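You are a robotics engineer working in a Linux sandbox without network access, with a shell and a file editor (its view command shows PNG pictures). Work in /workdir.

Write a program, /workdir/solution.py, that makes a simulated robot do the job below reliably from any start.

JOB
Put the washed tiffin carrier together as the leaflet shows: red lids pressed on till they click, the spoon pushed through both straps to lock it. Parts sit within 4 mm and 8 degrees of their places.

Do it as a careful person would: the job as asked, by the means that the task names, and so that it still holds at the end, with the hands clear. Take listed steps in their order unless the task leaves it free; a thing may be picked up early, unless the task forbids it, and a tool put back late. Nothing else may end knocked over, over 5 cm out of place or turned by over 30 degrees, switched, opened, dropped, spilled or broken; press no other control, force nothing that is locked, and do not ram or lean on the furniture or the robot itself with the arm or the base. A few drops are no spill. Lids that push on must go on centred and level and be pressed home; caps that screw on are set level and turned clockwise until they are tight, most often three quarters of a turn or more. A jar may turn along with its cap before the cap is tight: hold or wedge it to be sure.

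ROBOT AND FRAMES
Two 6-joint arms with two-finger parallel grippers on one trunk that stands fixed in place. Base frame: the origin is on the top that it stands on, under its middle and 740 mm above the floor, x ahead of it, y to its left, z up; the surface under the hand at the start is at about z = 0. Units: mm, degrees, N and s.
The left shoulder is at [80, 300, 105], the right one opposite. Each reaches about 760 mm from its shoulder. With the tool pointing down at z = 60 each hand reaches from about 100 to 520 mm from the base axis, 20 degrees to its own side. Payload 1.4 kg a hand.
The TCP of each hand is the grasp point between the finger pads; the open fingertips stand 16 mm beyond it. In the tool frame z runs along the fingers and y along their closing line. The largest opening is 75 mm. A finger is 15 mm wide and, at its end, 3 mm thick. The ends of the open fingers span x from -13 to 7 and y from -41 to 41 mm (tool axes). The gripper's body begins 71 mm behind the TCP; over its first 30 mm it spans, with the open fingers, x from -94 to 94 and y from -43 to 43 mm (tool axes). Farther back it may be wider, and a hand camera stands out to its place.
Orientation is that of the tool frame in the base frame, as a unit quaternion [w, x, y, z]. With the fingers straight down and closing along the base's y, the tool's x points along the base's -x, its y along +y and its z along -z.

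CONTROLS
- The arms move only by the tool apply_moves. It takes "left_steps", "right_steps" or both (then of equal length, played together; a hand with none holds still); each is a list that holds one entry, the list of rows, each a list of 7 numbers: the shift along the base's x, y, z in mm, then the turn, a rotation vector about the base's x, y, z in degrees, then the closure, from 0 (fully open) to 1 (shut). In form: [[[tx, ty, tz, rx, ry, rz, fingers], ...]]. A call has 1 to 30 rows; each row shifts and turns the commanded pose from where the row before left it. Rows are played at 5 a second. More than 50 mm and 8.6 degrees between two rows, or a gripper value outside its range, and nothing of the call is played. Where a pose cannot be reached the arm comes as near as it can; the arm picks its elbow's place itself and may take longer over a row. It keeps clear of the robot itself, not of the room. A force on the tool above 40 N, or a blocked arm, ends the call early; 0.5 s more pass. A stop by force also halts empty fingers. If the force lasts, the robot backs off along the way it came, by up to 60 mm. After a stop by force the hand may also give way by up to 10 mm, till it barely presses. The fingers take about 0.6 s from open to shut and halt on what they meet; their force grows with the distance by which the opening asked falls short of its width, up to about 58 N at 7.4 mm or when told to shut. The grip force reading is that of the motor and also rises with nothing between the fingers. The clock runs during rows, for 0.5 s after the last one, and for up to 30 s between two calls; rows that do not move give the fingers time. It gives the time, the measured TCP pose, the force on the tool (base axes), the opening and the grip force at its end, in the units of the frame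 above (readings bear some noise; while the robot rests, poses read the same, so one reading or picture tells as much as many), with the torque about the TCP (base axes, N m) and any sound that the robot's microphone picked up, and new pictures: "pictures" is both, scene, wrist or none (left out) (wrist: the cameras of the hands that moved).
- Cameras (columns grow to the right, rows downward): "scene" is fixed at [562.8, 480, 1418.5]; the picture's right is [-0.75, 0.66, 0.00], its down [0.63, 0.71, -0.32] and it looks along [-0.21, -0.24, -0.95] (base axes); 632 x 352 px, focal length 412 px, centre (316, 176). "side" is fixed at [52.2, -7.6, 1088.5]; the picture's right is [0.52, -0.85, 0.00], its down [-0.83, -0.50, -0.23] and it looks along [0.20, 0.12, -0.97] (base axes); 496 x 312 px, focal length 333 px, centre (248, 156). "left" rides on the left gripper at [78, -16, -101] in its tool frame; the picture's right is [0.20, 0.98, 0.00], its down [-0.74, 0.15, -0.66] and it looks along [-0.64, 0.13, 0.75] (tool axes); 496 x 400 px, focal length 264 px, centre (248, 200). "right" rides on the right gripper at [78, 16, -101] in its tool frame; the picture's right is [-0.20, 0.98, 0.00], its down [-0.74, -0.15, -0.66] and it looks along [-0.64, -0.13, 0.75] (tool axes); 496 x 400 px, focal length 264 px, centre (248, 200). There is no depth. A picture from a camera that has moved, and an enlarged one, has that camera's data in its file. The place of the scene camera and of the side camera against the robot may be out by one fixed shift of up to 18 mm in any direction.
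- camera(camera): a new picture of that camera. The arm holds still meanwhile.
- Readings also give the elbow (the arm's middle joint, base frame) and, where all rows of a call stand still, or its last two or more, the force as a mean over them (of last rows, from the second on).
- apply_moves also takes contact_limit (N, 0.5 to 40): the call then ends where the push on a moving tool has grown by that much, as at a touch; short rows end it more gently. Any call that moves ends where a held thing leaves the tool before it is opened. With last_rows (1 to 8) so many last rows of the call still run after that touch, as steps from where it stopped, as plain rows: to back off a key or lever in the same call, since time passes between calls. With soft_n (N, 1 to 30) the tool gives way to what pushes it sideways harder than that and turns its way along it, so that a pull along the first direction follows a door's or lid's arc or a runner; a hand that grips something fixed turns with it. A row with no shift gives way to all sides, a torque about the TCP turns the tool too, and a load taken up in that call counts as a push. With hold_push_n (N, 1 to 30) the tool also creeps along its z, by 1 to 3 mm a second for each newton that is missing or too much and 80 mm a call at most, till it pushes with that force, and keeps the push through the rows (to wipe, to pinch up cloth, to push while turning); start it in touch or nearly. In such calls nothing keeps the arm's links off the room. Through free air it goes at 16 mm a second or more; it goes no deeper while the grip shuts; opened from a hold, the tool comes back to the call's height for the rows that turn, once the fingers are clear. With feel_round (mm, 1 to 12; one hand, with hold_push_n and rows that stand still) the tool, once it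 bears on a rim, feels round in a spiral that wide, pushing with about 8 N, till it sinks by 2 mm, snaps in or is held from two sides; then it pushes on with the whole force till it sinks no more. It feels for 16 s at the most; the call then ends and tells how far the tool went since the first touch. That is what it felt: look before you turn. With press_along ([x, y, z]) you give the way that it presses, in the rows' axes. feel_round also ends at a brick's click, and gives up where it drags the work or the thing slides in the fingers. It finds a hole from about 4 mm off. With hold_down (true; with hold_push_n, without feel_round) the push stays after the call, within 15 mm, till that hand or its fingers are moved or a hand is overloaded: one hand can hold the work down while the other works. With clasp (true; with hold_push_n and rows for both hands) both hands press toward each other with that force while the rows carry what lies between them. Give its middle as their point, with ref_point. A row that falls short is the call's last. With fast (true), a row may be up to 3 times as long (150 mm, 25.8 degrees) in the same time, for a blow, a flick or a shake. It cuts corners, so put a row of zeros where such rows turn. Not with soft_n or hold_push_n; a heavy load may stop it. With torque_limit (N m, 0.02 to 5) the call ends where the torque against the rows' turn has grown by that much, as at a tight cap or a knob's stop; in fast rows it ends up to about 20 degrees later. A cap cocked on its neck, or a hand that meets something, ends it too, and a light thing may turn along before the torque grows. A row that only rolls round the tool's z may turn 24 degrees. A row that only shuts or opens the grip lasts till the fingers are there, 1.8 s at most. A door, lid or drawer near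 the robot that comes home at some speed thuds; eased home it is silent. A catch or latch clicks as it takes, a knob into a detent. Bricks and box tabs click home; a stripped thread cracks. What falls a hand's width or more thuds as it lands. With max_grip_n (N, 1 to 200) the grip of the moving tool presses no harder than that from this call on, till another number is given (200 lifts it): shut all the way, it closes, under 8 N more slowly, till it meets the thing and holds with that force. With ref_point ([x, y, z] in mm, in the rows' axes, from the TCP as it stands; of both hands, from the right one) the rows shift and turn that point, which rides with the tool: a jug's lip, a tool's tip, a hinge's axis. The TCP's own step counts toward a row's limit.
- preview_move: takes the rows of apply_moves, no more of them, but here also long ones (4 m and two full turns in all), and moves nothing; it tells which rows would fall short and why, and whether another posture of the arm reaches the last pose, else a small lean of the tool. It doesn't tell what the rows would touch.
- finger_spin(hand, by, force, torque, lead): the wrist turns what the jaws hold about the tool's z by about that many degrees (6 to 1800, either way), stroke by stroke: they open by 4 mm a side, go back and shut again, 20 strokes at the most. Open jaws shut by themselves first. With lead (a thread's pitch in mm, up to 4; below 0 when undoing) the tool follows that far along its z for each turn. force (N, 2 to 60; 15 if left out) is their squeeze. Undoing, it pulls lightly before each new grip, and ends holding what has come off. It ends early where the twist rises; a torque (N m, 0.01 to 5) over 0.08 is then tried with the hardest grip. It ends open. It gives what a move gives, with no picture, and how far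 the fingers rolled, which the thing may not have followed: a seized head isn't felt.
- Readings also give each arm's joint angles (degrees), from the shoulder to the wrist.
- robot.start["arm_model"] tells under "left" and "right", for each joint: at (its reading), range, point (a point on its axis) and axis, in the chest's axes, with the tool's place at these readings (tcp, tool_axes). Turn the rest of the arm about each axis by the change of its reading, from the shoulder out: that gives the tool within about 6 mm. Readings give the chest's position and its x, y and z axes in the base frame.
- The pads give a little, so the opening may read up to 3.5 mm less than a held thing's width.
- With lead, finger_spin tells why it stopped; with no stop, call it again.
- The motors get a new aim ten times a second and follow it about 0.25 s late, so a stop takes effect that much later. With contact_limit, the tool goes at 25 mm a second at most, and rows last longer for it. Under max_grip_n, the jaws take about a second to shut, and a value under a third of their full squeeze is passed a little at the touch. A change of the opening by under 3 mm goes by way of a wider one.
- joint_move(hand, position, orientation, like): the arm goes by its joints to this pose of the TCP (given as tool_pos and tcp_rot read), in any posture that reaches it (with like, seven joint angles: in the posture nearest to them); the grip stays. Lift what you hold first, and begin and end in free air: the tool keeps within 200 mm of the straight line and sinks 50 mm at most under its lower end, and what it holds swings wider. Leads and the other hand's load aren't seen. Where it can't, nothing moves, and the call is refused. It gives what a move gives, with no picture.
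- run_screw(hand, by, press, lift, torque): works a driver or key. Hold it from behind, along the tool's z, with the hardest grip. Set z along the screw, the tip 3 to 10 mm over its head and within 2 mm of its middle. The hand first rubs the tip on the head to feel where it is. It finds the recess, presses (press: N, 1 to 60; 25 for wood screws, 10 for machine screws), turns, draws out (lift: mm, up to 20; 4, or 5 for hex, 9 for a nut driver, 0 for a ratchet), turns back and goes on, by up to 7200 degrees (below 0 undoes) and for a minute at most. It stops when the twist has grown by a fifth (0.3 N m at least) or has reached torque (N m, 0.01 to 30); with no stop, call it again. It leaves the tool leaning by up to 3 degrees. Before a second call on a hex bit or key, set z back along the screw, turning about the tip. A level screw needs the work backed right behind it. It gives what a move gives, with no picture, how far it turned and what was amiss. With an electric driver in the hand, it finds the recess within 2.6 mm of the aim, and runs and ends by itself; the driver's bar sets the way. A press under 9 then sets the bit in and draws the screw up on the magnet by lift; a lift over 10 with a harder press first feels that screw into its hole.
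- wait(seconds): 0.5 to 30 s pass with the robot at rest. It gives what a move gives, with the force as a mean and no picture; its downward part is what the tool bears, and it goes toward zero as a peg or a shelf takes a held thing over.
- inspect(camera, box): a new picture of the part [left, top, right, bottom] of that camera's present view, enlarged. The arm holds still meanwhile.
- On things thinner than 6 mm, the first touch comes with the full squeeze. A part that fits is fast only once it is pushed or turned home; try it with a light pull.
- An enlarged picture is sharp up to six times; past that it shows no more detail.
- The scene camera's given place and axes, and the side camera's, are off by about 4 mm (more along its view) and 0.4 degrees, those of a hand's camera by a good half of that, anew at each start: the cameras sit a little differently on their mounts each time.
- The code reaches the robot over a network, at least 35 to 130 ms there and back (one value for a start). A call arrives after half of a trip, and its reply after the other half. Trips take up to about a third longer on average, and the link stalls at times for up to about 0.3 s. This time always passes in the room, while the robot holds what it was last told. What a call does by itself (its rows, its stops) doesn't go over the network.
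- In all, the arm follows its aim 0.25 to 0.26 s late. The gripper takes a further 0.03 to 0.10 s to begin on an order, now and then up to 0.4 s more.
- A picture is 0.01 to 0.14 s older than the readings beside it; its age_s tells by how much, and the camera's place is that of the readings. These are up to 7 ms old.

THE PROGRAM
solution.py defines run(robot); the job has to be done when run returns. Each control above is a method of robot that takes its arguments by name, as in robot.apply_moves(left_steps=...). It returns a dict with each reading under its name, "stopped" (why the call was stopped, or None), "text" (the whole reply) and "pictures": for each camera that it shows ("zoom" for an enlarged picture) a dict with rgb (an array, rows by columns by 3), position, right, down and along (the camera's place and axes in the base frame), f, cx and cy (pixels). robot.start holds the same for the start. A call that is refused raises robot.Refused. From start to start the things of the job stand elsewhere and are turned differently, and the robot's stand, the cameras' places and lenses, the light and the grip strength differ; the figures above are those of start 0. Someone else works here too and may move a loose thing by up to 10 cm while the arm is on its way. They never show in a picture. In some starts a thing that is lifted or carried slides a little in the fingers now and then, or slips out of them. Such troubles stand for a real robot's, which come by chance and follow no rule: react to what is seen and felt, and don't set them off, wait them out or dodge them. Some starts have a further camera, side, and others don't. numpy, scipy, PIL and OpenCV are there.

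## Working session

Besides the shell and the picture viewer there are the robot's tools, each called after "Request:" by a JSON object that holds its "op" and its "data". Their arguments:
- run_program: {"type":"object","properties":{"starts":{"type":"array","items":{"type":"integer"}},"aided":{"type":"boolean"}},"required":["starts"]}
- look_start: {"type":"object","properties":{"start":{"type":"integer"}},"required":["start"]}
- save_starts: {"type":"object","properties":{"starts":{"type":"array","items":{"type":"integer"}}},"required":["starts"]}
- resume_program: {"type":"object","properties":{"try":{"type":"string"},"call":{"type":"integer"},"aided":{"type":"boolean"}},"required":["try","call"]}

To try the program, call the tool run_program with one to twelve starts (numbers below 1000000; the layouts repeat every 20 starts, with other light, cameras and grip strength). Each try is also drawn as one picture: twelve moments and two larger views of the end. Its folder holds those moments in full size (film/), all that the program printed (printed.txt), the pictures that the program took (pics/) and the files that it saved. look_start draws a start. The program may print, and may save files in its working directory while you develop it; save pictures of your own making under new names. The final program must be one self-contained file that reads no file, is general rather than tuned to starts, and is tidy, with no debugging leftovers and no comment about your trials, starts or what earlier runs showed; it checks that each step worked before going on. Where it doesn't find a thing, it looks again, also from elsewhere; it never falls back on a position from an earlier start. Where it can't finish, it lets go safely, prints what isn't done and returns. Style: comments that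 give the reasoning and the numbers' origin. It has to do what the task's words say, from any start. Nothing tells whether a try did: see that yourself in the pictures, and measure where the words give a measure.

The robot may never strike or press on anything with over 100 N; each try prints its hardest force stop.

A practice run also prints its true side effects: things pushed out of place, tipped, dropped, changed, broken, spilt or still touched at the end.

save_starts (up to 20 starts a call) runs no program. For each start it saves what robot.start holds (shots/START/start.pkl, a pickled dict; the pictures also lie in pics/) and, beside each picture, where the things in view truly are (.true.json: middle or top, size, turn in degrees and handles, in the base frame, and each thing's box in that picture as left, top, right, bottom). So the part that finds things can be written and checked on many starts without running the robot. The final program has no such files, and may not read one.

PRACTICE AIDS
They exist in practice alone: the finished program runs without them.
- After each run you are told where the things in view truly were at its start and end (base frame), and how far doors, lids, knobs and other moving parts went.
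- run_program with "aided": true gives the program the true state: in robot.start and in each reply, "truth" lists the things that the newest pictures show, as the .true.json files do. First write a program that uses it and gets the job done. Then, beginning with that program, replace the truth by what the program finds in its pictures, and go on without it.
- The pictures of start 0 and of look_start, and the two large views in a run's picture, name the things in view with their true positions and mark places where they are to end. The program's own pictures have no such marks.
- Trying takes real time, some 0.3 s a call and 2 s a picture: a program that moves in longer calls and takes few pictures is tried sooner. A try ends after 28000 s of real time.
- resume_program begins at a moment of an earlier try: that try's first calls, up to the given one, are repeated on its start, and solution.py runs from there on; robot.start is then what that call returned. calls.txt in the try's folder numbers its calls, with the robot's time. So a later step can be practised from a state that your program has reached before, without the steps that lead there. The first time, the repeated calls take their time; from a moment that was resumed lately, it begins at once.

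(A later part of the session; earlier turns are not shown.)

```bash
cd /workdir && cat src/f_cell.py && cat tmp/t4.py
```

```text
# ======================================================================================
# Moving and looking
# ======================================================================================

CLUTTER = 64.0  # a hand on its way stays above this level, in case a thing has been moved unseen
FIT_FLOOR = variances(0.15, 0.15, 0.15, 0.06, 0.06, 0.06)  # the shapes are no truer than this
SEEN = 0.62  # a part counts as seen if this share of its outline lies on edges
IN_VIEW = 0.3  # a picture that shows less of a part's outline can't tell that it has moved
PUSHED = variances(8, 8, 0, 0, 0, 8)  # how far a part may have been pushed along the table unseen


class Cell:
    """The robot and what it believes of the things around it."""

    def __init__(self, robot):
        self.robot, self.belief = robot, Belief()
        self.arms = [Arm(name, self.belief, robot.start) for name in SIDE]
        self.parts, self.trays, self.room, self.stand = [], [], None, stand_solids()
        self.lenses = {name: Picture(data) for name, data in robot.start["pictures"].items()}
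        self.heard, self.hazards = "", []
        for arm in self.arms:
            self.see_fingers(arm, self.lenses[arm.name])

    def other(self, arm):
        return self.arms[arm is self.arms[0]]

    def note(self, reply):
        for arm in self.arms:
            arm.note(reply)
        self.heard += f" {reply.get('heard') or ''}"

    # ---- what is in the way

    def solids(self, without=()):
        """The room and the parts, save those that ride on the given nodes."""
        room = [Placed(solid, thing.pose) for thing in [self.room, *self.trays] if thing for solid in thing.shape.solids]
        parts = [part.solid for part in self.parts if not any(part.rides_on(node) for node in without)]
        return self.stand + KEEP_OUT + room + parts + self.hazards

    def reach(self, arm, opening, without=(), load=None, extra=(), alone=False):
        """`alone` plans as if the other arm were at rest."""
        solids = self.solids([arm.tool, *without]) + list(extra) + ([] if alone else self.other(arm).solids())
        return Reach(arm.side, arm.links.offsets, arm.links.mount, solids, opening, load, arm.shunned)

    def reach_on_the_way(self, arm, alone=False):
        load = None
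        if arm.held:
            load = np.column_stack([carry(arm.held.local, arm.held.kind.balls[:, :3]), arm.held.kind.balls[:, 3]])
        return self.reach(arm, max(arm.width, arm.opening), load=load, alone=alone)

    # ---- moving

    def play(self, arm, postures, **options):
        """Command these postures one after the other, a row each. Returns what went amiss, if anything did."""
        closure = float(np.clip(1 - arm.opening / WIDE_OPEN, 0, 1))
        # What a row asks beyond a joint's limit is dropped without a word, and the rows after it would be off.
        postures = np.clip(postures, JOINT_LOW + (0.3, 0.3, -4, 0.3, 0.3, 0.3), JOINT_HIGH - 0.3)
        tools = tool_pose(arm.side, np.array([arm.aim, *postures]))
        turns = rotation_vector(tools[1:, :3, :3] @ np.swapaxes(tools[:-1, :3, :3], 1, 2))
        rows = [[*step, closure] for step in np.hstack([np.diff(tools[:, :3, 3], axis=0), turns]).round(4).tolist()]
        for first in range(0, len(rows), 30):
            try:
                reply = self.robot.apply_moves(**{f"{arm.name}_steps": [rows[first:first + 30]]}, **options)
            except self.robot.Refused as refusal:
                raise Trouble(f"the robot refused a move: {refusal}")
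            self.note(reply)
            stopped = reply["stopped"] or next((key for key in reply if "out of reach" in key), None)
            amiss = stopped or next((key for key in reply if "leant on" in key), None)
            # After a stop the rows count from where the arm is.
            arm.aim = arm.joints if stopped else postures[:first + 30][-1]
            if stopped and arm.held:
                self.pause()  # if the part has slipped out, the fingers need a moment to show it
            if arm.held and not arm.held.kind.fills(arm.width):
                part, arm.held = arm.held, None
                self.belief.hand_over(part, None)
                raise Lost(part)
            if amiss:
                arm.shunned.append(arm.joints)
                return amiss

    def pause(self):
        self.note(self.robot.wait(seconds=0.5))

    def set_opening(self, arm, opening):
        arm.opening = min(opening, WIDE_OPEN)
        self.play(arm, [arm.aim, arm.aim])

    def travel(self, arm, goal):
        """Go to a posture by a free way."""
        if norm((goal - arm.joints) * MM_PER_DEGREE) < 15:
            return
        reach = self.reach_on_the_way(arm)
        reach.obstacles = Obstacles(reach.obstacles.solids + [Hull(corners((-2e3, 2e3), (-2e3, 2e3), (-9, CLUTTER - ROOMY)))])
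        way = reach.route(arm.joints, goal)
        if way is None:
            raise Trouble(f"no free way for the {arm.name} arm")
        postures, arm.sag = [], np.zeros(6)  # what the joints give is another in each posture
        for a, b in zip(way, way[1:]):
            # Rows stay well under 50 mm and 8.6 degrees, and are shorter where there is little room.
            # They are halved at either end, and a row of rest follows, lest the trailing arm cut the corner.
            joints = np.linspace(a, b, 11)
            pace = np.clip(reach.clearance(joints[1:-1]).mean() / ROOMY, 0.3, 0.8 if arm.held else 1.0)
            tools = tool_pose(arm.side, joints)
            steps = inverse(tools[:-1]) @ tools[1:]
            count = int(10 * max(norm(steps[:, :3, 3]).max() / 44, norm(rotation_vector(steps)).max() / 7.8) / pace) + 1
            shares = np.append(np.arange(count) + 0.5, [count, count]) / count
            postures += list(a + shares[:, None] * (b - a))
        ended = self.play(arm, postures)
        if ended:
            raise Trouble(f"the {arm.name} arm was stopped on its way: {ended}")
        if not arm.held:
            # The rows are steps, so errors in the reckoning of the aim would add up unless they are cut off here.
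            arm.aim = arm.joints + np.clip(arm.aim - arm.joints, -MOST_LAG, MOST_LAG)

    def rest(self, arm):
        posture = FOLDED if arm.held else REST
        if norm((arm.joints - posture) * MM_PER_DEGREE) > 60:
            self.travel(arm, posture)

    def glide(self, arm, tool, point=(0, 0, 0), slack=0.3, **options):
        """Make a short move toward a true pose of the tool, so that above all `point` gets to its place.

        The wrist's joints stick most, and each of their jerks throws the tool a millimetre off. So
        they stay as they are while they are right within `slack` degrees, and the three big joints
        make up for that. Each joint is aimed ahead by its friction; what is then left is taken for sag.
        """
        exact = arm.joints_to(tool)
        if joint_room(exact) < -4:
            raise Trouble(f"the {arm.name} arm can't reach that far")
        start = arm.joints
        moving = np.abs(exact - start) > [0, 0, 0, slack, slack, slack]
        goal = np.where(moving, exact, start)
        places = carry(tool_pose(arm.side, np.vstack([exact, goal + np.eye(4, 6, -1)])), [point])[:, 0]
        goal[:3] += np.linalg.solve((places[2:] - places[1]).T, places[0] - places[1])
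        ahead = np.clip((goal - start) * [0.25, 0.25, 0.25, 9, 9, 9], -STICKING, STICKING)
        step = step_between(*tool_pose(arm.side, np.array([start, goal])))
        count = int(max(norm(step[:3]) / 8, norm(step[3:]) / 4)) + 1
        ended = self.play(arm, list(np.linspace(start, goal, count + 1)[1:] + ahead + arm.sag), **options)
        if not ended and norm(arm.force) < 16:
            arm.sag = np.clip(arm.sag + 0.4 * moving * (goal - arm.joints), -MOST_SAG, MOST_SAG)
        return ended

    def settle(self, arm, tool, tolerance, point=(0, 0, 0), slack=0.5, tries=6):
        """Glide till a point of the tool is within the tolerance of its place; its height counts half."""
        misses = []
        while True:
            shift, turn = arm.miss(tool, point)
            misses.append(norm(shift * (1, 1, 0.5)))
            if len(misses) > tries or (misses[-1] < tolerance and norm(turn) < 1.6 * slack):
                break
            ended = self.glide(arm, tool, point, slack)
            if ended:
                raise Trouble(f"the {arm.name} hand was stopped: {ended}")
        if min(misses) > tolerance + 2:
            raise Trouble(f"the {arm.name} hand doesn't get to where it is sent")

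    # ---- looking

    def snap(self, name, box=None):
        if box is None:
            return Picture(self.robot.camera(camera=name)["pictures"][name])
        return Picture(self.robot.inspect(camera=name, box=[int(side) for side in box])["pictures"]["zoom"])

    def photograph(self, arm, *parts, settled=False, focus=None):
        """A picture of these parts, or of what is near a focus, enlarged to about two pixels a millimetre."""
        if not settled:
            self.pause()
        lens, size = self.lenses[arm.name], np.array(self.lenses[arm.name].rgb.shape[1::-1])
        points = np.vstack([carry(part.pose, part.shape.points[::5]) for part in parts])
        if focus is not None:
            points = np.vstack([focus, points[norm(points - focus) < 125]])
        points = carry(inverse(arm.camera.pose), points)
        distance = max(points[:, 2].min(), 50)
        doubt = max(np.sqrt(np.trace(self.belief.doubt(part, arm.camera)[:3, :3])) for part in parts)
        low, high = np.clip(bounds_of(lens.pixels(points), (12 + 2 * doubt) * lens.f / distance), 0, size)
        share = max(((high - low) / size).max(), lens.f / distance / 2.2)
        if share > 0.75:
            return self.snap(arm.name)
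        corner = np.clip((low + high - share * size) / 2, 0, size * (1 - share))
        return self.snap(arm.name, [*corner, *(corner + share * size)])

    def blockers(self, camera, part):
        """The solids that may stand between a camera and a part, in the camera's axes."""
        solids = self.stand + [other.solid for other in self.parts if other is not part]
        if self.room and part is not self.room:
            solids.append(Placed(self.room.shape.solids[0], self.room.pose))  # the leaflet
        for arm in self.arms:
            solids += arm.fingers() + [Placed(RAIL, arm.tool.pose)] if camera.rides_on(arm.camera) else arm.solids()
        low, high = np.array([solid.bounds for solid in solids]).transpose(1, 0, 2)
        ends = carry(part.pose, bounds_of(part.shape.points))
        near = segment_gap((low + high) / 2, camera.place, ends.mean(axis=0)) < (norm(high - low) + norm(ends[1] - ends[0])) / 2
        back = inverse(camera.pose)
        return [(solid, back) for solid, chosen in zip(solids, near) if chosen]

    def see_fingers(self, arm, picture):
        """The fingers' outline tells how the camera sits on its mount."""
        guess, doubt = self.belief.relative(arm.tool, arm.camera)[0], self.belief.doubt(arm.tool, arm.camera) + FIT_FLOOR
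        fit = fit_pose(picture, finger_edges(arm.width, arm.side), guess, doubt)
        if fit and fit.support > 0.45:
            self.belief.learn(arm.tool, arm.camera, fit.in_camera, fit.information, doubt)

    def see(self, picture, camera, part, play=None, loose=None, enough=SEEN):
        """Fit a part in a picture and learn from it. Returns the fit, or None if the part isn't there.

        If it doesn't fit well where it should be, it (or `loose`, on which it rides) may have
        shifted by `play`, a covariance in that one's axes.
        """
        def holds(fit, support):
            return bool(fit) and fit.support >= support and fit.surprise < 30

        (guess, sway), blockers = self.belief.relative(part, camera), self.blockers(camera, part)
        doubt = self.belief.doubt(part, camera) + FIT_FLOOR
        fit = fit_pose(picture, part.shape, guess, doubt, blockers)
        if play is not None and not (holds(fit, 0.85) and fit.surprise < 10) and self.in_view(picture, camera, part) > IN_VIEW:
            sway = sway[:, (loose or part).slot]
            more = doubt + sway @ play @ sway.T
            wider = fit_pose(picture, part.shape, guess, more, blockers)
            # With this much freedom an outline always finds more to lie on, so it has to fit clearly better.
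            to_beat = fit.score + (0.15 if holds(fit, enough) else 0.09) if fit else 0.0
            if holds(wider, max(enough + 0.03, SEEN)) and wider.count >= 45 and wider.score > to_beat:
                self.belief.loosen(loose or part, play)
                fit, doubt = wider, more
        if not holds(fit, enough):
            return None
        self.belief.learn(part, camera, fit.in_camera, fit.information, doubt)
        part.confirmed = True
        return fit

    def viewpoints(self, arm, spot, distances=(210, 290, 400), slopes=(20, 35, 50, 65, 80)):
        """Free postures from which the hand's camera has a spot in view, just beyond the fingertips or beside what they hold."""
        tools = []
        for heading, slope, aside in itertools.product(range(0, 360, 20), slopes, (0, -24, 24) if arm.held else [0]):
            # The camera looks 41 degrees ahead of the fingers; they leave its view free up to 8 degrees short of that.
            turn = hand_turn(heading + aside, 69 - slope)
            sight = rotation((0, 0, heading)) @ rotation((0, slope, 0)) @ [1, 0, 0]
            tools += [shifted(turn, spot - distance * sight - (turn @ arm.camera.local)[:3, 3]) for distance in distances]
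        reach = self.reach_on_the_way(arm)
        tools = np.array(tools)
        tools = tools[(tools[:, 2, 3] > CLUTTER + 25) & (reach.room(reach.joints(tools)) > 6)]
        joints = reach.joints(tools)
        return joints[reach.clearance(joints) > 26]

    def in_view(self, picture, camera, part):
        """The share of a part's outline that a picture should show."""
        in_camera = self.belief.relative(part, camera)[0]
        shown = Outline(picture, part.shape, in_camera, self.blockers(camera, part)).count
        return shown / max(len(part.shape.edges_seen_from(inverse(in_camera)[:3, 3])[0]), 1)

    def sights(self, arm, part, views):
        """For each posture: the share of a part that the hand's camera would see, and the camera's place in the part's axes."""
        shares, eyes, present = [], [], arm.joints
        for joints in views:
            arm.links.set_joints(joints)
            shares.append(self.in_view(self.lenses[arm.name], arm.camera, part))
            eyes.append(carry(inverse(part.pose), arm.camera.place))
        arm.links.set_joints(present)
        return np.array(shares), np.reshape(eyes, (-1, 3))

    def views_of(self, arm, part, near):
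        """Postures from which a part shows well and from close by, the best first; `near` is where the arm goes next."""
        tool, reach = tool_pose(arm.side, near), self.reach_on_the_way(arm)
        back = unit(tool[:3, 0] * (1, 1, 0))
        views = joints_for(arm.side, np.array([shifted(tool, far * back + up * UP)
                                               for far in (50, 100, 160) for up in (-30, 0, 40)]))
        views = views[reach.room(views) > 2]
        views = np.vstack([views[reach.clearance(views) > 20], self.viewpoints(arm, carry(part.pose, (0, 0, part.kind.height / 2)))])
        views = views[np.argsort(norm((views - near) * MM_PER_DEGREE))[:60]]
        shares, eyes = self.sights(arm, part, views)
        worths = np.minimum(shares, 0.75) - norm((views - near) * MM_PER_DEGREE) / 3000 - norm(eyes) / 2000
        return views[[k for k in np.argsort(-worths) if shares[k] > 0.2]]

    def calibrate(self, arm, frame):
        """Look at the frame and what stands round it from very different postures."""
        views = self.viewpoints(arm, carry(frame.pose, (0, 0, 60)), (270, 350, 430))
        taken = [views[np.argmin(norm((views - np.median(views, axis=0)) * MM_PER_DEGREE))]]
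        # Should the frame have been moved since the survey, that mustn't be taken for an error of the cameras.
        self.belief.loosen(frame, variances(20, 20, 0, 0, 0, 10))
        sightings = 0
        for attempt in range(7):
            self.travel(arm, taken[-1])
            self.pause()
            picture = self.snap(arm.name)
            if self.see(picture, arm.camera, frame, PUSHED):
                sightings += 1
                for part in self.parts if sightings > 1 else ():
                    near = part.kind.radius and norm(part.place - arm.camera.place) < 450
                    if part is not frame and near and self.in_view(picture, arm.camera, part) > 0.7:
                        self.see(picture, arm.camera, part, PUSHED, enough=0.7)
            if sightings == 4 or attempt - sightings >= 2:
                break
            taken.append(views[np.argmax(norm(views[:, None] - taken).min(axis=1))])
        if sightings < 2:
            raise Lost(frame)
from mock import *
import hz
for n in map(int, sys.argv[1:]):
    cell, m = build(n); h = part_of(cell, HANDLE); print(n, h.place, yaw_of(h.pose)); arm = cell.arms[1]
    for a in cell.arms: a.links.set_joints(REST)
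    reach = cell.reach(arm, 30, [h], alone=True)
    for t, turn in enumerate(HANDLE.turns):
      for g, grip in enumerate(HANDLE.grips):
        T = np.array([shifted(h.pose @ turn @ grip, z * UP) for z in (5, 32, 60)]); q = reach.joints(T); room = reach.room(q).min()
        if room > 0:
            rods = link_rods(-1, q); hand = carry(T, reach.balls[:, :3])
            print(t, g, 'room', round(room), 'clear', reach.clearance(q).min().round(1), 'hand', reach.obstacles.clearance(hand, reach.balls[:, 3]).min().round(1), 'motor tip', rods[4][1][0].round(), 'wrist', rods[4][0][0].round(), q[0].round())
```

```bash
cd /workdir && sed -n 1,300p src/h_handling.py
```

```text
# ======================================================================================
# Picking parts up and setting them down
# ======================================================================================

HOVER = 60.0  # from this far above a part, the hand's camera sees all of it
SPARE, LET_GO = 14.0, 6.0  # the opening beyond a part's width, to take it and to leave it
GUARD = 25.0  # N; ends a move at a touch, and is more than the joints' friction shows
BORNE = 6.0  # N; with this much more force a part is known to rest on something
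# How far a part may have shifted unseen: in its own axes, in the stack or as it was let go ...
JOSTLED, BRUSHED = variances(0.4, 0.4, 0, 0, 0, 0.4), variances(4, 4, 0, 0, 0, 4)
ASKEW = variances(4, 4, 4, 7, 7, 7)
# ... and in the tool's axes, as the pads closed on it or as it slid between them.
PINCHED, SLID = variances(1.5, 1.5, 0.5, 1, 1.5, 3), variances(4, 0.5, 4, 1.5, 7, 3)
CREPT = variances(0.1, 0, 0.1, 0, 0.2, 0)


def levelled(frame):
    return upright(*frame[:3, 3], yaw_of(frame))


def in_hand(play, part):
    """A play that is given in the tool's axes, in those of the held part."""
    return passed_down(part.local) @ play @ passed_down(part.local).T


def shortfall(eases, enough):
    """By how much each ease is less than enough, or than the best one where none is enough."""
    return np.maximum(np.clip(eases.max(), -20, enough) - eases, 0)


def spaced(start, end, stride):
    """From start to end in equal steps no longer than the stride, without the start."""
    return np.linspace(start, end, int(np.ceil(abs(end - start) / stride)) + 1)[1:]


class Seat:
    """The place of a part: at `offset` in the axes of `base`, and turned by `yaw` against `guide`.

    The part comes in from `rise` away. At the distances in `gates` it enters something tight,
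    with `room` to either side; up to the first of them it keeps `swerve` aside. It is let go
    `early` before its place, or pressed till it clicks. A way in is a turn of the part and a
    lean that it may start with, where the arm's reach ends.
    """

    axis = UP  # against the way in, in the part's axes
    leans = (0,)
    tips = np.zeros((1, 3))  # the points of the part that have to pass a gate
    focus = None  # the spot that the free hand's camera has to watch, if any
    attempts = 10  # at each gate

    def __init__(self, kind, base, offset, gates, room, rise=HOVER, guide=None, yaw=0.0, early=0.0, swerve=0.0):
        self.kind, self.base, self.offset, self.guide, self.yaw = kind, base, offset, guide or base, yaw
        self.gates, self.room, self.rise, self.early, self.swerve = gates, room, rise, early, swerve
        self.clicks = kind is POT_LID
        self.ways = list(itertools.product(self.turns(), self.leans))
        self.choice, self.ease = 0, 0.0  # the chosen way
        self.part, self.hold, self.rated_hold = None, None, None  # the part, and its pose in the tool's axes
        self.drag = 2.0  # N; what the joints' friction shows as while the part goes in freely
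        self.slack = 0.5 if room > 1.5 or self.clicks else 0.3  # degrees by which the wrist may be off

    def turns(self):
        return self.kind.turns

    @property
    def way(self):
        return self.ways[self.choice]

    @property
    def pose(self):
        return upright(*carry(levelled(self.base.pose), self.offset), yaw_of(self.guide.pose) + self.yaw)

    @property
    def back(self):
        return (self.pose @ self.way[0])[:3, :3] @ self.axis

    def on_way(self, way, distance):
        """The part's pose at a distance along a way, in the seat's axes."""
        turn, lean = way
        before = distance - self.gates[0]
        lean *= np.interp(before, (6, self.rise - self.gates[0]), (0, 1))
        return shifted(turn @ pose(turn=(0, lean, 0)), (0, self.swerve * (before > 4), distance))

    def all_ways(self):
        """The part's poses along each way, and what each way costs."""
        distances = np.linspace(self.early, self.rise, max(3, int(self.rise / 20) + 1))
        poses = self.pose @ np.array([[self.on_way(way, distance) for distance in distances] for way in self.ways])
        return poses, np.array([abs(lean) / 5 for _, lean in self.ways])

    def tool(self, distance, aside=np.eye(4)):
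        """The tool's pose that has the held part this far from its place."""
        return self.pose @ self.on_way(self.way, distance) @ aside @ inverse(self.hold)

    def point(self, distance):
        """The point of the held part that matters most there, in the tool's axes."""
        return self.hold[:3, 3]

    def next_trial(self, gate, failures):
        """If a part catches again and again, the pictures are a little off: it feels round in a spiral."""
        angle = np.radians(137.5 * failures)
        across = np.linalg.svd([self.axis])[2][1:]
        return pose(0.65 * self.room * np.sqrt(failures - 1) * np.array([np.cos(angle), np.sin(angle)]) @ across)

    def shows_slips(self, own_camera):
        """Whether a picture can be trusted if it has the part elsewhere in the hand than believed."""
        return True

    def off(self):
        """The part's pose in the axes that it has in its place."""
        home = inverse(levelled(self.base.pose)) @ self.pose @ self.on_way(self.way, 0)
        return inverse(self.base.pose @ home) @ self.part.pose

    def misfit(self):
        """How far the part is from its place: along the way in, aside of it, in lean and in turn."""
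        off = self.off()
        turn = abs(wrapped(yaw_of(off), self.kind.period)) if self.kind.period else 0.0
        return (carry(off, self.tips) @ self.axis).max(), norm(np.cross(off[:3, 3], self.axis)), lean_of(off), turn

    def is_filled(self):
        """Within the job's 4 mm and 8 degrees, less what the pictures may be off by."""
        along, aside, lean, turn = self.misfit()
        return abs(along) < 2.5 and aside < max(3.3, self.room) and lean < 4 and turn < 6


class Grooves(Seat):
    """A divider's place. Once it is well into its grooves it is let go, and slides home by itself."""

    leans, attempts = (0, -10, 10), 16
    FEEL = np.array([0, 0, 1, -1, 0, 1, -1, 2, -2, 1, -1, 2, -2, 0, 3, -3, 0])
    catches = 0  # how often each end has stayed on top

    @property
    def tips(self):
        return self.kind.shape.bounds * (1, 0, 0)

    @property
    def focus(self):
        return self.pose[:3, 3] + DIVIDER_HEIGHT * UP

    def next_trial(self, gate, failures):
        """Each end feels for its own groove; one that got in keeps its place."""
        if gate < self.gates[0]:  # the grooves guide it by now, but the two notches have to meet
            return pose((0.5 * self.FEEL[failures], 0, 0))
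        heights = carry(self.off(), self.tips)[:, 2]
        self.catches = self.catches * (failures > 1) + (heights > heights.max() - 2)
        rear, front = self.room * self.FEEL[self.catches]
        return upright(0.5 * (failures % 3 - 1), (rear + front) / 2, 0, np.degrees((front - rear) / np.ptp(self.tips)))


class Windows(Seat):
    """The spoon's place. It comes in level from either side, and may start a little rolled."""

    axis, leans = np.array([1.0, 0, 0]), (0, -7, 7)
    HOME = 12.3  # as in the leaflet: the tip stands out by 20 mm, and the bowl stops just short of the strap

    @property
    def focus(self):
        return carry(self.pose @ self.way[0], (35, 0, 0))

    def turns(self):
        return FRAME.turns

    def on_way(self, way, distance):
        turn, roll = way
        return turn @ pose((self.HOME + distance, 0, 0), (roll * distance / self.rise, 0, 0))

    def point(self, distance):
        """The tip; once that is through the first window, midway between the two."""
        return carry(self.hold, (SPOON_TIP + max(self.gates[0] - distance, 0) / 2, 0, 0))

    def shows_slips(self, own_camera):
        """Too little of the shiny shaft shows from the side, or between the straps; and there they guide it."""
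        return own_camera and self.misfit()[0] > self.gates[0] - 10

    def next_trial(self, gate, failures):
        """The tip feels round, while the shaft stays put where it will pass the first window."""
        tip, span = super().next_trial(gate, failures)[:3, 3], STRAP_IN + STRAP_OUT
        pivot = pose((SPOON_TIP + span, 0, 0))
        return pivot @ pose(turn=np.degrees(np.cross(tip, self.axis) / span)) @ inverse(pivot)


class Handling(Finding):
    """The cell with its ways to take and leave parts."""

    watcher = None  # the free arm, while its camera looks on

    # ---- rating grips

    def rate(self, arm, ways, grips, opening, without=()):
        """For each way of a part and each grip, the ease with which an arm follows."""
        tools = ways[:, None] @ grips[:, None]
        return self.reach(arm, opening, without, alone=True).ease(tools.reshape(-1, *tools.shape[2:])).reshape(tools.shape[:2])

    def rate_pick(self, arm, part, at=None):
        """Ease for each turn and grip. The fingertips may come close to the floor, so they are rated a little higher."""
        turned = levelled(part.pose if at is None else at) @ part.kind.turns
        ways = np.stack([shifted(turned, height * UP) for height in np.linspace(5, HOVER, 3)], axis=1)
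        return self.rate(arm, ways, part.kind.grips, part.kind.width + SPARE, [part])

    def rate_seat(self, arm, seat, grips, without=()):
        """Ease for each way and grip."""
        ways, costs = seat.all_ways()
        return self.rate(arm, ways, grips, seat.kind.width + LET_GO, without) - costs[:, None]

    # ---- checking

    def shows(self, arm, part):
        return self.in_view(self.lenses[arm.name], arm.camera, part) > IN_VIEW

    def look(self, arm, part, play, loose=None):
        return self.see(self.photograph(arm, part), arm.camera, part, play, loose)

    def look_at_stack(self, arm, picture, base, play, but=None):
        """Update what a picture shows of a stack's top, and of a part in it. Tells if any of that was seen.

        What shows most is asked first whether the stack has shifted. The frame is asked last, since
        any upright lines pass for its straps.
        """
        footing, seen = base.footing, False
        tops = sorted((part for part in self.parts if part.kind.radius and part.rides_on(footing) and part is not but),
                      key=lambda part: -part.place[2])[:3]
        shares = {part: self.in_view(picture, arm.camera, part) for part in (*tops, *base.lineage[:2], footing)}
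        for part in sorted(shares, key=lambda part: (part is footing, -shares[part] * len(part.shape.points))):
            play = None if seen and part is footing else play
            if shares[part] > IN_VIEW / 2 and self.see(picture, arm.camera, part, play, footing, SEEN - 0.1 * seen):
                seen, play = True, None if part.kind.period else play
        return seen

    def look_over(self, arm, top, near):
        """Make sure where a part or a stack stands. A tilted hand's camera doesn't see what is right below it."""
        for looker, posture in ((arm, near), (self.other(arm), REST)):
            views = self.views_of(looker, top, posture)[:9:4]
            if len(views):
                self.rest(self.other(looker))
            for view in views:
                self.travel(looker, view)
                if self.look_at_stack(looker, self.photograph(looker, *top.lineage), top, PUSHED):
                    return self.rest(self.other(arm))
        raise Lost(top.footing)

    def look_at_held(self, picture, looker, part, slips=True):
        """The grip's width tells that the part is there, so a poorer fit will do."""
        return self.see(picture, looker.camera, part, in_hand(SLID, part) if slips else None, enough=SEEN - 0.1)

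    def look_at_seat(self, arm, seat):
        """Update the part and what it goes onto. Seen in one picture, the two share that camera's errors."""
        part, stack = seat.part, [] if seat.base is self.room else [seat.base]
        seen = expected = False
        self.belief.loosen(part, in_hand(CREPT, part))
        for looker in filter(None, (arm, self.watcher)):
            picture = self.photograph(looker, part, *stack, settled=looker is not arm, focus=seat.focus)
            if stack and looker is self.watcher:
                self.look_at_stack(looker, picture, seat.base, BRUSHED)
            if self.in_view(picture, looker.camera, part) > IN_VIEW / 2:
                seen |= bool(self.look_at_held(picture, looker, part, seat.shows_slips(looker is arm)))
                expected |= self.shows(looker, part)
            if stack and looker is arm:
                self.look_at_stack(looker, picture, seat.base, BRUSHED)
        if expected and not seen:
            raise Trouble(f"the {part.kind.name} isn't seen in the hand")
        self.follow_hold(arm, seat)

    def post_watcher(self, arm, seat):
        """Bring the free hand's camera to where it sees the held part's side as it goes in."""
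        watcher, present = self.other(arm), arm.joints
        views = self.viewpoints(watcher, seat.focus, (200, 250, 320, 400), (10, 25, 40, 50, 60))
        for distance in (seat.rise, *seat.gates, seat.early):
            arm.links.set_joints(arm.joints_to(seat.tool(distance)))
            views = views[self.reach_on_the_way(watcher).clearance(views) > ROOMY]
        worths = np.zeros(len(views))
        for distance in (seat.gates[0], seat.early):
            arm.links.set_joints(arm.joints_to(seat.tool(distance)))
            shares, eyes = self.sights(watcher, seat.part, views)
            worths += shares * np.abs(unit(eyes)[:, 1]) - norm(eyes) / 2000
        arm.links.set_joints(present)
        say("watch", len(views), worths.max(initial=-9))
        if worths.max(initial=0) > 0.12:
            self.watcher = watcher
            self.travel(watcher, views[np.argmax(worths)])

    # ---- taking

    def withdraw(self, arm, height):
        """Rise straight up, as far toward this height above the present place as the arm reaches."""
        here = arm.tool.pose
        heights = np.arange(0, height + 5, 5.0)
        within = joint_room(arm.joints_to(np.array([shifted(here, h * UP) for h in heights]))) > 1
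        for step in spaced(0, heights[max(np.argmin(np.append(within, False)) - 1, 0)], 35):
            ended = self.glide(arm, shifted(here, step * UP))
            if ended:
                raise Trouble(f"the {arm.name} hand was stopped as it rose: {ended}")

    def back_out(self, arm, seat):
        """Draw the held part out of its seat by the way that it came."""
        for distance in spaced(min(seat.misfit()[0], seat.rise), seat.rise, 18):
            self.glide(arm, seat.tool(distance), seat.point(distance))

    def pick(self, arm, part, grip):
        """Take a part; `grip` is the tool's pose in the part's axes."""
        def tool(height=0.0):
```

```bash
cd /workdir && sed -n 300,600p src/h_handling.py && cat src/i_job.py
```

```text
        def tool(height=0.0):
            return pose(carry(part.pose, grip[:3, 3]) + height * UP, (levelled(part.pose) @ grip)[:3, :3])

        self.rest(self.other(arm))
        if self.sights(arm, part, [arm.joints_to(tool(HOVER))])[0][0] < IN_VIEW:
            self.look_over(arm, part, arm.joints_to(tool(HOVER)))
        self.travel(arm, arm.joints_to(tool(HOVER)))
        self.set_opening(arm, part.kind.width + SPARE)
        # Just above the part the fingers can't touch it yet, whatever the first look got wrong.
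        above = min(part.kind.height - carry(grip, FINGER_END)[:, 2].min() + 8, HOVER - 10)
        for height, lower, tolerance in ((HOVER, above, 2.5), (above, 3, 1.0)):
            if not self.look(arm, part, PUSHED) and self.shows(arm, part):
                raise Lost(part)
            self.settle(arm, tool(height), tolerance)
            if any(self.glide(arm, tool(step), contact_limit=GUARD) for step in spaced(height, lower, 15)):
                raise Trouble(f"the fingers met something on their way to the {part.kind.name}")
        self.settle(arm, tool(), 1.0, tries=3)
        self.set_opening(arm, 0)
        if not part.kind.fills(arm.width):
            raise Trouble(f"the fingers closed to {arm.width:.1f} mm on the {part.kind.name}")
        self.leave_fixtures(part)
        seat = part.seat if part.parent else None
        self.belief.hand_over(part, arm.tool)
        self.belief.loosen(part, in_hand(PINCHED, part))
        # The pads centre the part between them, and a flat part also lies flat on them.
        self.belief.assume(arm.tool, part, grip, np.diag([0, 1 / 0.4 ** 2, 0, *np.array([1, 0, 1]) * part.kind.flat / 0.7 ** 2]))
        arm.held = part
        if seat:
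            seat.hold = part.local
            self.back_out(arm, seat)
        else:
            self.withdraw(arm, HOVER)

    # ---- setting down

    def creep(self, arm, seat, start, end, aside):
        """Move the held part on in short steps. Tells if something bore it or stood in its way."""
        back, sag = seat.back, arm.sag
        for distance in spaced(start, end, 1.2 if seat.room < 1 else 2.2):
            goal, point = seat.tool(distance, aside), seat.point(distance)
            if self.glide(arm, goal, point, seat.slack) or (arm.force @ back > seat.drag + BORNE and arm.miss(goal, point)[0] @ back < -1):
                arm.sag = sag
                return True
        return False

    def press(self, arm):
        """Push straight down, by aiming ever deeper, till there is a click or far more force than one takes."""
        for _ in range(8):
            deeper = joints_for(arm.side, shifted(tool_pose(arm.side, arm.aim), -1.5 * UP))
            if arm.force[2] > (12 if "snap" in self.heard else 24) or self.play(arm, [deeper]):
                break
        return "snap" in self.heard

    def enter(self, arm, seat, gate):
        """Bring the held part from just before a gate through it; after the last one, to its place.

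        Returns how far it then is from its place.
        """
        home, watched, aside = gate < 10, seat.focus is not None, np.eye(4)
        for attempt in range(seat.attempts):
            self.look_at_seat(arm, seat)
            self.settle(arm, seat.tool(gate + 3, aside), max(seat.room / 2, 0.5), seat.point(gate + 3), seat.slack)
            self.heard = ""
            borne = self.creep(arm, seat, gate + 3, -4 if home else gate - 4.5, aside)
            if seat.base is self.room or not (borne or home or watched):
                return gate - 4.5
            for part in seat.base.lineage:
                self.belief.loosen(part, JOSTLED)
            if seat.clicks:
                if self.press(arm):
                    return 0.0
            else:
                self.look_at_seat(arm, seat)
                along, _, lean, _ = seat.misfit()
                say("   enter", gate, attempt, borne, np.array(seat.misfit()), step_between(np.eye(4), seat.off()))
                if along < (1.6 if home else gate - 2) and (watched or lean < 2.5):
                    return along
            aside = seat.next_trial(gate, attempt + 1)
            self.glide(arm, seat.tool(gate + 3), seat.point(gate + 3))
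        raise Trouble(f"the {seat.kind.name} doesn't go into its place")

    def advance(self, arm, seat, start, end):
        """Bring the held part on along its way, where nothing should hold it up."""
        for distance in spaced(start, end, 25 if end > seat.gates[0] else 18):
            if self.glide(arm, seat.tool(distance), seat.point(distance), seat.slack, contact_limit=GUARD):
                raise Trouble(f"the {seat.kind.name} met something on its way in")
            if distance > seat.gates[0]:
                seat.drag = np.clip(arm.force @ seat.back, seat.drag, 10)
            if seat.focus is not None and distance < seat.gates[0]:
                # The stack tips at less force than the arm can feel, so it is watched instead.
                self.look_at_seat(arm, seat)
                if seat.misfit()[0] > distance + 5:
                    raise Trouble(f"the {seat.kind.name} sticks on its way in")

    def bring_in(self, arm, seat):
        """Take the held part through all gates. If that fails, back out by the same way."""
        distance = seat.rise
        try:
            self.look_at_seat(arm, seat)
            self.settle(arm, seat.tool(distance), 2.0, seat.point(distance))
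            for gate in seat.gates:
                self.advance(arm, seat, distance, gate + (5 if seat.swerve else 3))
                distance = self.enter(arm, seat, gate)
            if seat.gates[-1] >= 10:
                self.advance(arm, seat, distance, seat.early)
                self.settle(arm, seat.tool(seat.early), 1.2, seat.point(seat.early), tries=3)
        except Trouble:
            if arm.held:
                self.back_out(arm, seat)
            raise

    def let_go(self, arm, seat):
        """Leave the held part where it is."""
        part, arm.sag = arm.held, np.zeros(6)
        self.play(arm, [arm.joints])  # it neither presses nor carries now, or the hand would jump as it opens
        arm.held, part.seat = None, seat
        self.belief.hand_over(part, None if seat.base is self.room else seat.base)
        if part.kind.flat and seat.base is self.room:
            # On its edge, a divider rights itself from a lean of up to 6 degrees. The fingers keep it
            # within that till it stands still, and then go far enough not to brush it.
            self.set_opening(arm, part.kind.width + 2.5)
            self.pause()
            self.set_opening(arm, 30)
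        else:
            self.set_opening(arm, max(arm.width, part.kind.width) + LET_GO)
        self.settle_part(seat)

    def place(self, arm, seat):
        """Bring the held part to its place, leave it there and check it."""
        part = seat.part = arm.held
        if not self.look_at_held(self.photograph(arm, part), arm, part) and self.shows(arm, part):
            raise Trouble(f"the {part.kind.name} isn't seen in the hand")
        self.rest(self.other(arm))
        self.choose_way(arm, seat)
        if seat.base is not self.room:
            self.look_over(arm, seat.base, arm.joints_to(seat.tool(seat.rise)))
            self.choose_way(arm, seat)
        self.travel(arm, arm.joints_to(seat.tool(seat.rise)))
        self.watcher = None
        if seat.focus is not None:
            self.post_watcher(arm, seat)
        self.bring_in(arm, seat)
        self.let_go(arm, seat)
        self.rest(self.other(arm))
        self.withdraw(arm, HOVER)
        if not seat.clicks:
            self.check_seat(arm, seat)

    def choose_way(self, arm, seat):
        eases = self.rate_seat(arm, seat, inverse(seat.part.local)[None])[:, 0]
        if not np.isfinite(eases.max()):
            raise Trouble(f"the {seat.kind.name} sits badly in the hand")
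        seat.choice, seat.ease = np.argmax(eases), eases.max()
        seat.hold = seat.rated_hold = seat.part.local
        say("   way", int(np.argmax(eases)), seat.way[1], eases.max())

    def follow_hold(self, arm, seat):
        """The hand makes up for a part that has slid in it, as long as it then stays clear of things."""
        hold = seat.part.local
        if norm(step_between(inverse(seat.rated_hold), inverse(hold)).reshape(2, 3)).max() > 3:
            say("   slid", step_between(inverse(seat.rated_hold), inverse(hold)))
            if self.rate_seat(arm, seat, inverse(hold)[None])[seat.choice, 0] < min(seat.ease, 2) - 2:
                raise Trouble(f"the {seat.kind.name} has slid too far in the hand")
            seat.rated_hold = hold
        seat.hold = hold

    def settle_part(self, seat):
        """A part that is let go sinks onto its seat, somewhere within the room that it has there."""
        part, home = seat.part, seat.pose @ seat.on_way(seat.way, 0)
        if part.parent is not None:
            home = inverse(levelled(part.parent.pose)) @ home
        self.belief.reset(part, part.parent, home, seat.room / 2, seat.room / 2, 0.4, 0.3, 0.3, 1.0)

    def check_seat(self, arm, seat):
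        part = seat.part
        seen = self.shows(arm, part) and self.look(arm, part, ASKEW)
        for view in () if seen else self.views_of(arm, part, arm.joints)[:9:4]:
            self.travel(arm, view)
            picture = self.photograph(arm, *part.lineage)
            if part.parent is not None:
                self.look_at_stack(arm, picture, part.parent, BRUSHED, but=part)
            if self.see(picture, arm.camera, part, ASKEW):
                seen = True
                break
        say("   after", bool(seen), np.array(seat.misfit()))
        if not seen:
            raise Lost(part)
        if seat.base is not self.room and not seat.is_filled():
            raise Trouble(f"the {part.kind.name} doesn't sit right")

    # ---- choosing

    def stands(self, part):
        """Poses at which a part may be left for a while, with room round them and near both arms; the best first."""
        kind = part.kind
        others = Shape(*self.stand, Placed(self.room.shape.solids[0], self.room.pose),
                       *[other.solid for other in self.parts if not other.rides_on(part)])
        spots = np.array([(x, y, 0.0) for x in range(130, 520, 20) for y in range(-260, 261, 20)])
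        if kind is SPOON:
            # The fingers have to reach below its bowl, so its neck is laid across a tray's rim.
            places = np.array([levelled(tray.pose) @ upright(*point[:2], TRAY_RIM + SHAFT / 2, 90 * tangent[0] + yaw)
                               for tray in self.trays for point, tangent in zip(tray.shape.points[3::5], tray.shape.tangents[3::5])
                               for yaw in (-40, 0, 40, 140, 180, 220)]) @ pose((-SPOON_NECK, 0, 0))
            outlines = carry(places, kind.plan[::8])
            gaps = np.array([others.distance(outline).min() for outline in outlines])
            gaps[self.floor_at(outlines[:, norm(kind.plan[::8] - (SPOON_NECK, 0, 0)) > 30])[1].min(axis=1) < 8] = 0
            rests = [other.pose for other in self.parts if other.kind is RESTS and other.parent is None]
            places, gaps = np.array([*rests, *places]), np.append([70] * len(rests), gaps)
        else:
            spots[:, 2], from_rim = self.floor_at(spots)
            gaps = np.minimum(others.distance(spots + 4 * UP), others.distance(spots + 25 * UP)) - kind.radius - 6
            gaps[from_rim < kind.radius + 6] = 0
            yaws = range(0, kind.period, 30) if kind.period else [0]
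            places, gaps = np.array([upright(*spot, yaw) for spot in spots for yaw in yaws]), np.repeat(gaps, len(yaws))
        worths = np.minimum(gaps, 70) - norm(places[:, :2, 3] - (280, 0)) / 6
        return places[[k for k in np.argsort(-worths, kind="stable") if gaps[k] > 12]]

    def table_seat(self, kind, place):
        in_room = inverse(self.room.pose) @ place
        return Seat(kind, self.room, in_room[:3, 3], (3,), 4.0, yaw=yaw_of(in_room))

    def rate_picks(self, part, at=None):
        """Ease for each arm, turn and grip."""
        return np.array([self.rate_pick(arm, part, at) for arm in self.arms])

    def move_aside(self, part, lack_at, to_beat=np.inf):
        """Stand a part at a better place, if there is one; `lack_at` tells how much a place leaves to be wished."""
        kind, picks, best = part.kind, self.rate_picks(part), (to_beat,)
        lacks = shortfall(picks.max(axis=1) - kind.costs, AMPLE / 2)
        for count, place in enumerate(self.stands(part)[:150] if np.isfinite(lacks.min()) else ()):
            lack = lack_at(place)
            if lack < best[0]:
                totals = lack + lacks + np.maximum(AMPLE / 2 - self.rate_picks(part, place).max(axis=1), 0)
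                if totals.min() < best[0]:
                    best = (totals.min(), *np.unravel_index(np.argmin(totals + kind.costs / 10), totals.shape), place)
            if len(best) > 1 and best[0] < 0.5 + count / 12:  # the longer the search, the less it asks
                break
        if len(best) == 1:
            return False
        _, hand, grip, place = best
        say("move", kind.name, self.arms[hand].name, best[0], place[:3, 3], yaw_of(place), count)
        self.pick(self.arms[hand], part, kind.turns[np.argmax(picks[hand, :, grip])] @ kind.grips[grip])
        self.place(self.arms[hand], self.table_seat(kind, place))
        return True

    def fetch(self, seat, parts):
        """Take one of these parts with a hand and a grip that can also bring it to the seat.

        Where no hand can do both well, the part is first stood where one can.
        """
        def lack_at(place):
            return (lacks + np.maximum(AMPLE / 2 - self.rate_picks(part, place).max(axis=1), 0)).min()

        kind = seat.kind
        for moves in range(3):
            eases = np.array([self.rate_seat(arm, seat, kind.grips, parts if len(parts) == 1 else ()).max(axis=0) - kind.costs
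                              for arm in self.arms])
            if not np.isfinite(eases.max()):
                raise Trouble(f"no hand can bring the {kind.name} to its place")
            lacks, choices = shortfall(eases, AMPLE / 2 if seat.room > 1 else AMPLE), []
            for part in parts:
                picks = self.rate_picks(part)
                totals = lacks + shortfall(picks.max(axis=1), AMPLE / 2)
                worths = (2 * eases + picks.max(axis=1)) / 20 - totals
                hand, grip = np.unravel_index(np.argmax(worths), worths.shape)
                choices.append((worths[hand, grip], picks.max(), totals[hand, grip], part, self.arms[hand],
                                kind.turns[np.argmax(picks[hand, :, grip])] @ kind.grips[grip]))
            *_, lack, part, arm, grip = max(choices, key=lambda choice: choice[:2])
            say("fetch", kind.name, arm.name, "lack", lack, "seat", eases.max(axis=1), part.place, "tilt", 180 - lean_of(grip), grip[:3, 3])
            if lack > 2 and (not moves or lack == np.inf) and self.move_aside(part, lack_at, lack - 1.5):
                continue
            if lack < np.inf:
                self.pick(arm, part, grip)
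                return arm
            break
        raise Trouble(f"no hand gets a good hold on the {kind.name}") if part.confirmed else Lost(part)

# ======================================================================================
# The job
# ======================================================================================

THINGS = (YELLOW_TRAY, CREAM_TRAY, FRAME, TWO_WELL_TIN, TWO_WELL_TIN, GROOVED_TIN, *[POT] * 4, *[POT_LID] * 4,
          LONG_DIVIDER, SHORT_DIVIDER, FLAT_LID, KNOB_LID, HANDLE, SPOON)
HANDLE_LEVEL = 163.0  # the top of the knob, on which the handle's plate lies


def follow_leaflet(frame, put):
    """Go through the leaflet's steps. `put` fills a seat, and returns the part that is then in it."""
    def tier(kind, below):
        step = 4.0 if below is frame else below.kind.height - TIN_FOOT
        level = below.place[2] - frame.place[2] + step
        # A tin's prongs have to take the straps between them, and then its foot has to nest.
        gates = (6,) if kind is KNOB_LID else (STRAP_TOP - level - (kind.height - 14), 6)
        return put(Seat(kind, below, (0, 0, step), gates, 1.6, STRAP_TOP + 10 - level, frame))

    def fill(tin):
        pots = [put(Seat(POT, tin, (0, side * WELL, TIN_FLOOR), (3,), 2.2, 65)) for side in BOTH]
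        for side, pot in zip(BOTH, pots):
            # A lid would pass the tin's rim with only 2 mm to spare, so it comes down nearer to the middle.
            put(Seat(POT_LID, pot, (0, 0, POT_HEIGHT - POT_LID_SKIRT), (8,), 1.2, guide=tin, swerve=-2.5 * side))
        return tin

    deep = tier(GROOVED_TIN, fill(tier(TWO_WELL_TIN, frame)))
    floor = (0, 0, TIN_FLOOR)
    put(Grooves(LONG_DIVIDER, deep, floor, (GROOVE_TOP - TIN_FLOOR,), 0.7, 72, early=9))
    put(Grooves(SHORT_DIVIDER, deep, floor, (GROOVE_TOP - TIN_FLOOR, DIVIDER_HEIGHT / 2), 0.7, 72, yaw=90, early=6))
    put(Seat(FLAT_LID, deep, (0, 0, TIN_FLOOR + DIVIDER_HEIGHT), (25, 3), 1.9, 55))
    tier(KNOB_LID, fill(tier(TWO_WELL_TIN, deep)))
    put(Seat(HANDLE, frame, (0, 0, HANDLE_LEVEL), (STRAP_TOP - HANDLE_LEVEL, 3), 1.6, 35))
    gates = [strap - SPOON_TIP - Windows.HOME for strap in (STRAP_OUT, -STRAP_IN)]
    put(Windows(SPOON, frame, (0, 0, (WINDOW_LOW + WINDOW_HIGH) / 2), gates, 1.5, gates[0] + 22))


class Job(Handling):
    def clear_hands(self):
        """Open the empty hands that are down among the things, and raise them."""
        for arm in self.arms:
            if arm.tool.place[2] < 260:
                with contextlib.suppress(Trouble):  # if it can't rise, the next move plans its own way out
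                    if not arm.held and arm.opening < arm.width + 1:
                        self.set_opening(arm, arm.width + LET_GO)
                    self.withdraw(arm, 40)

    def persist(self, step, *arguments):
        """Do a step; if something goes amiss, find out how things stand now and do it again."""
        trouble = None
        for attempt in range(8):
            try:
                if trouble:
                    self.clear_hands()
                    if isinstance(trouble, Lost):
                        self.refind(trouble.part)
                    elif attempt % 2 == 0:
                        self.put_down()
                return step(*arguments)
            except Trouble as error:
                trouble = error
                say("TROUBLE", error)
        raise trouble

    def put_down(self):
        """Stand a held part on the table, so that it can be taken anew."""
        for arm in self.arms:
            if arm.held:
                best, most = None, -np.inf
                for place in self.stands(arm.held):
                    seat = self.table_seat(arm.held.kind, place)
                    ease = self.rate_seat(arm, seat, inverse(arm.held.local)[None]).max()
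                    if ease > most:
                        best, most = seat, ease
                    if most > 0:
                        break
                if best is None:
                    raise Trouble(f"there is no place to put the {arm.held.kind.name} down")
                self.place(arm, best)

    def put(self, seat):
        def step():
            if seat.base.footing in self.missing:
                self.known(FRAME)
            arm = next((arm for arm in self.arms if arm.held), None)
            askew = seat.part in self.parts and seat.part.parent is seat.base
            self.place(arm or self.fetch(seat, [seat.part] if askew else self.known(seat.kind)), seat)
            return seat.part

        part = self.persist(step)
        for arm in self.arms:
            arm.shunned.clear()
        return part

    def learn_arm(self, arm):
        frame = self.known(FRAME)[0]
        self.rest(self.other(arm))
        self.calibrate(arm, frame)
        return frame

    def rehearse(self, place, tolls):
        """What the hardest step would lack if the frame stood at this place. `tolls` holds one for each kind and arm."""
        def put(seat):
            if seat.kind in tolls:
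                eases = [(self.rate_seat(arm, seat, seat.kind.grips) - seat.kind.costs).max() for arm in self.arms]
                lacks.append(AMPLE * (seat.kind is not LONG_DIVIDER) - max(eases - tolls[seat.kind]))  # it passes close by a strap anywhere
            self.parts.append(Part(seat.kind, seat.base, inverse(seat.base.pose) @ seat.pose @ seat.on_way(seat.way, 0)))
            return self.parts[-1]

        real, self.parts, lacks = self.parts, [Part(FRAME, None, place)], [0.0]
        follow_leaflet(self.parts[0], put)
        self.parts = real
        say("rehearse", place[:3, 3], round(yaw_of(place)), np.array(lacks))
        return max(lacks)

    def site_frame(self):
        """Leave the frame where it stands, unless a later step would be hard or out of reach there."""
        self.put_down()
        frame, tolls = self.known(FRAME)[0], {}
        # Small parts are easily passed from hand to hand; for a large one there may be no room on the table.
        for kind in (TWO_WELL_TIN, GROOVED_TIN, KNOB_LID, LONG_DIVIDER, SHORT_DIVIDER, HANDLE, SPOON):
            takes = self.rate_picks(self.known(kind)[0]).max(axis=(1, 2)) > 0
            tolls[kind] = np.where(takes, 0, 6 if kind.circle else 0.5)
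        lack = self.rehearse(frame.pose, tolls)
        if lack > AMPLE / 2:
            self.move_aside(frame, lambda place: self.rehearse(place, tolls), lack - 1.5)
        return frame

    def prepare(self):
        self.survey(THINGS)
        for arm in self.arms:
            self.persist(self.learn_arm, arm)
        return self.persist(self.site_frame)

    def assemble(self, frame):
        follow_leaflet(frame, self.put)
        for arm in self.arms:
            self.rest(arm)

    def give_up(self):
        """Leave the hands empty and clear, as far as that can be done."""
        for step in (self.clear_hands, self.put_down, *[functools.partial(self.rest, arm) for arm in self.arms]):
            with contextlib.suppress(Trouble):
                step()
```

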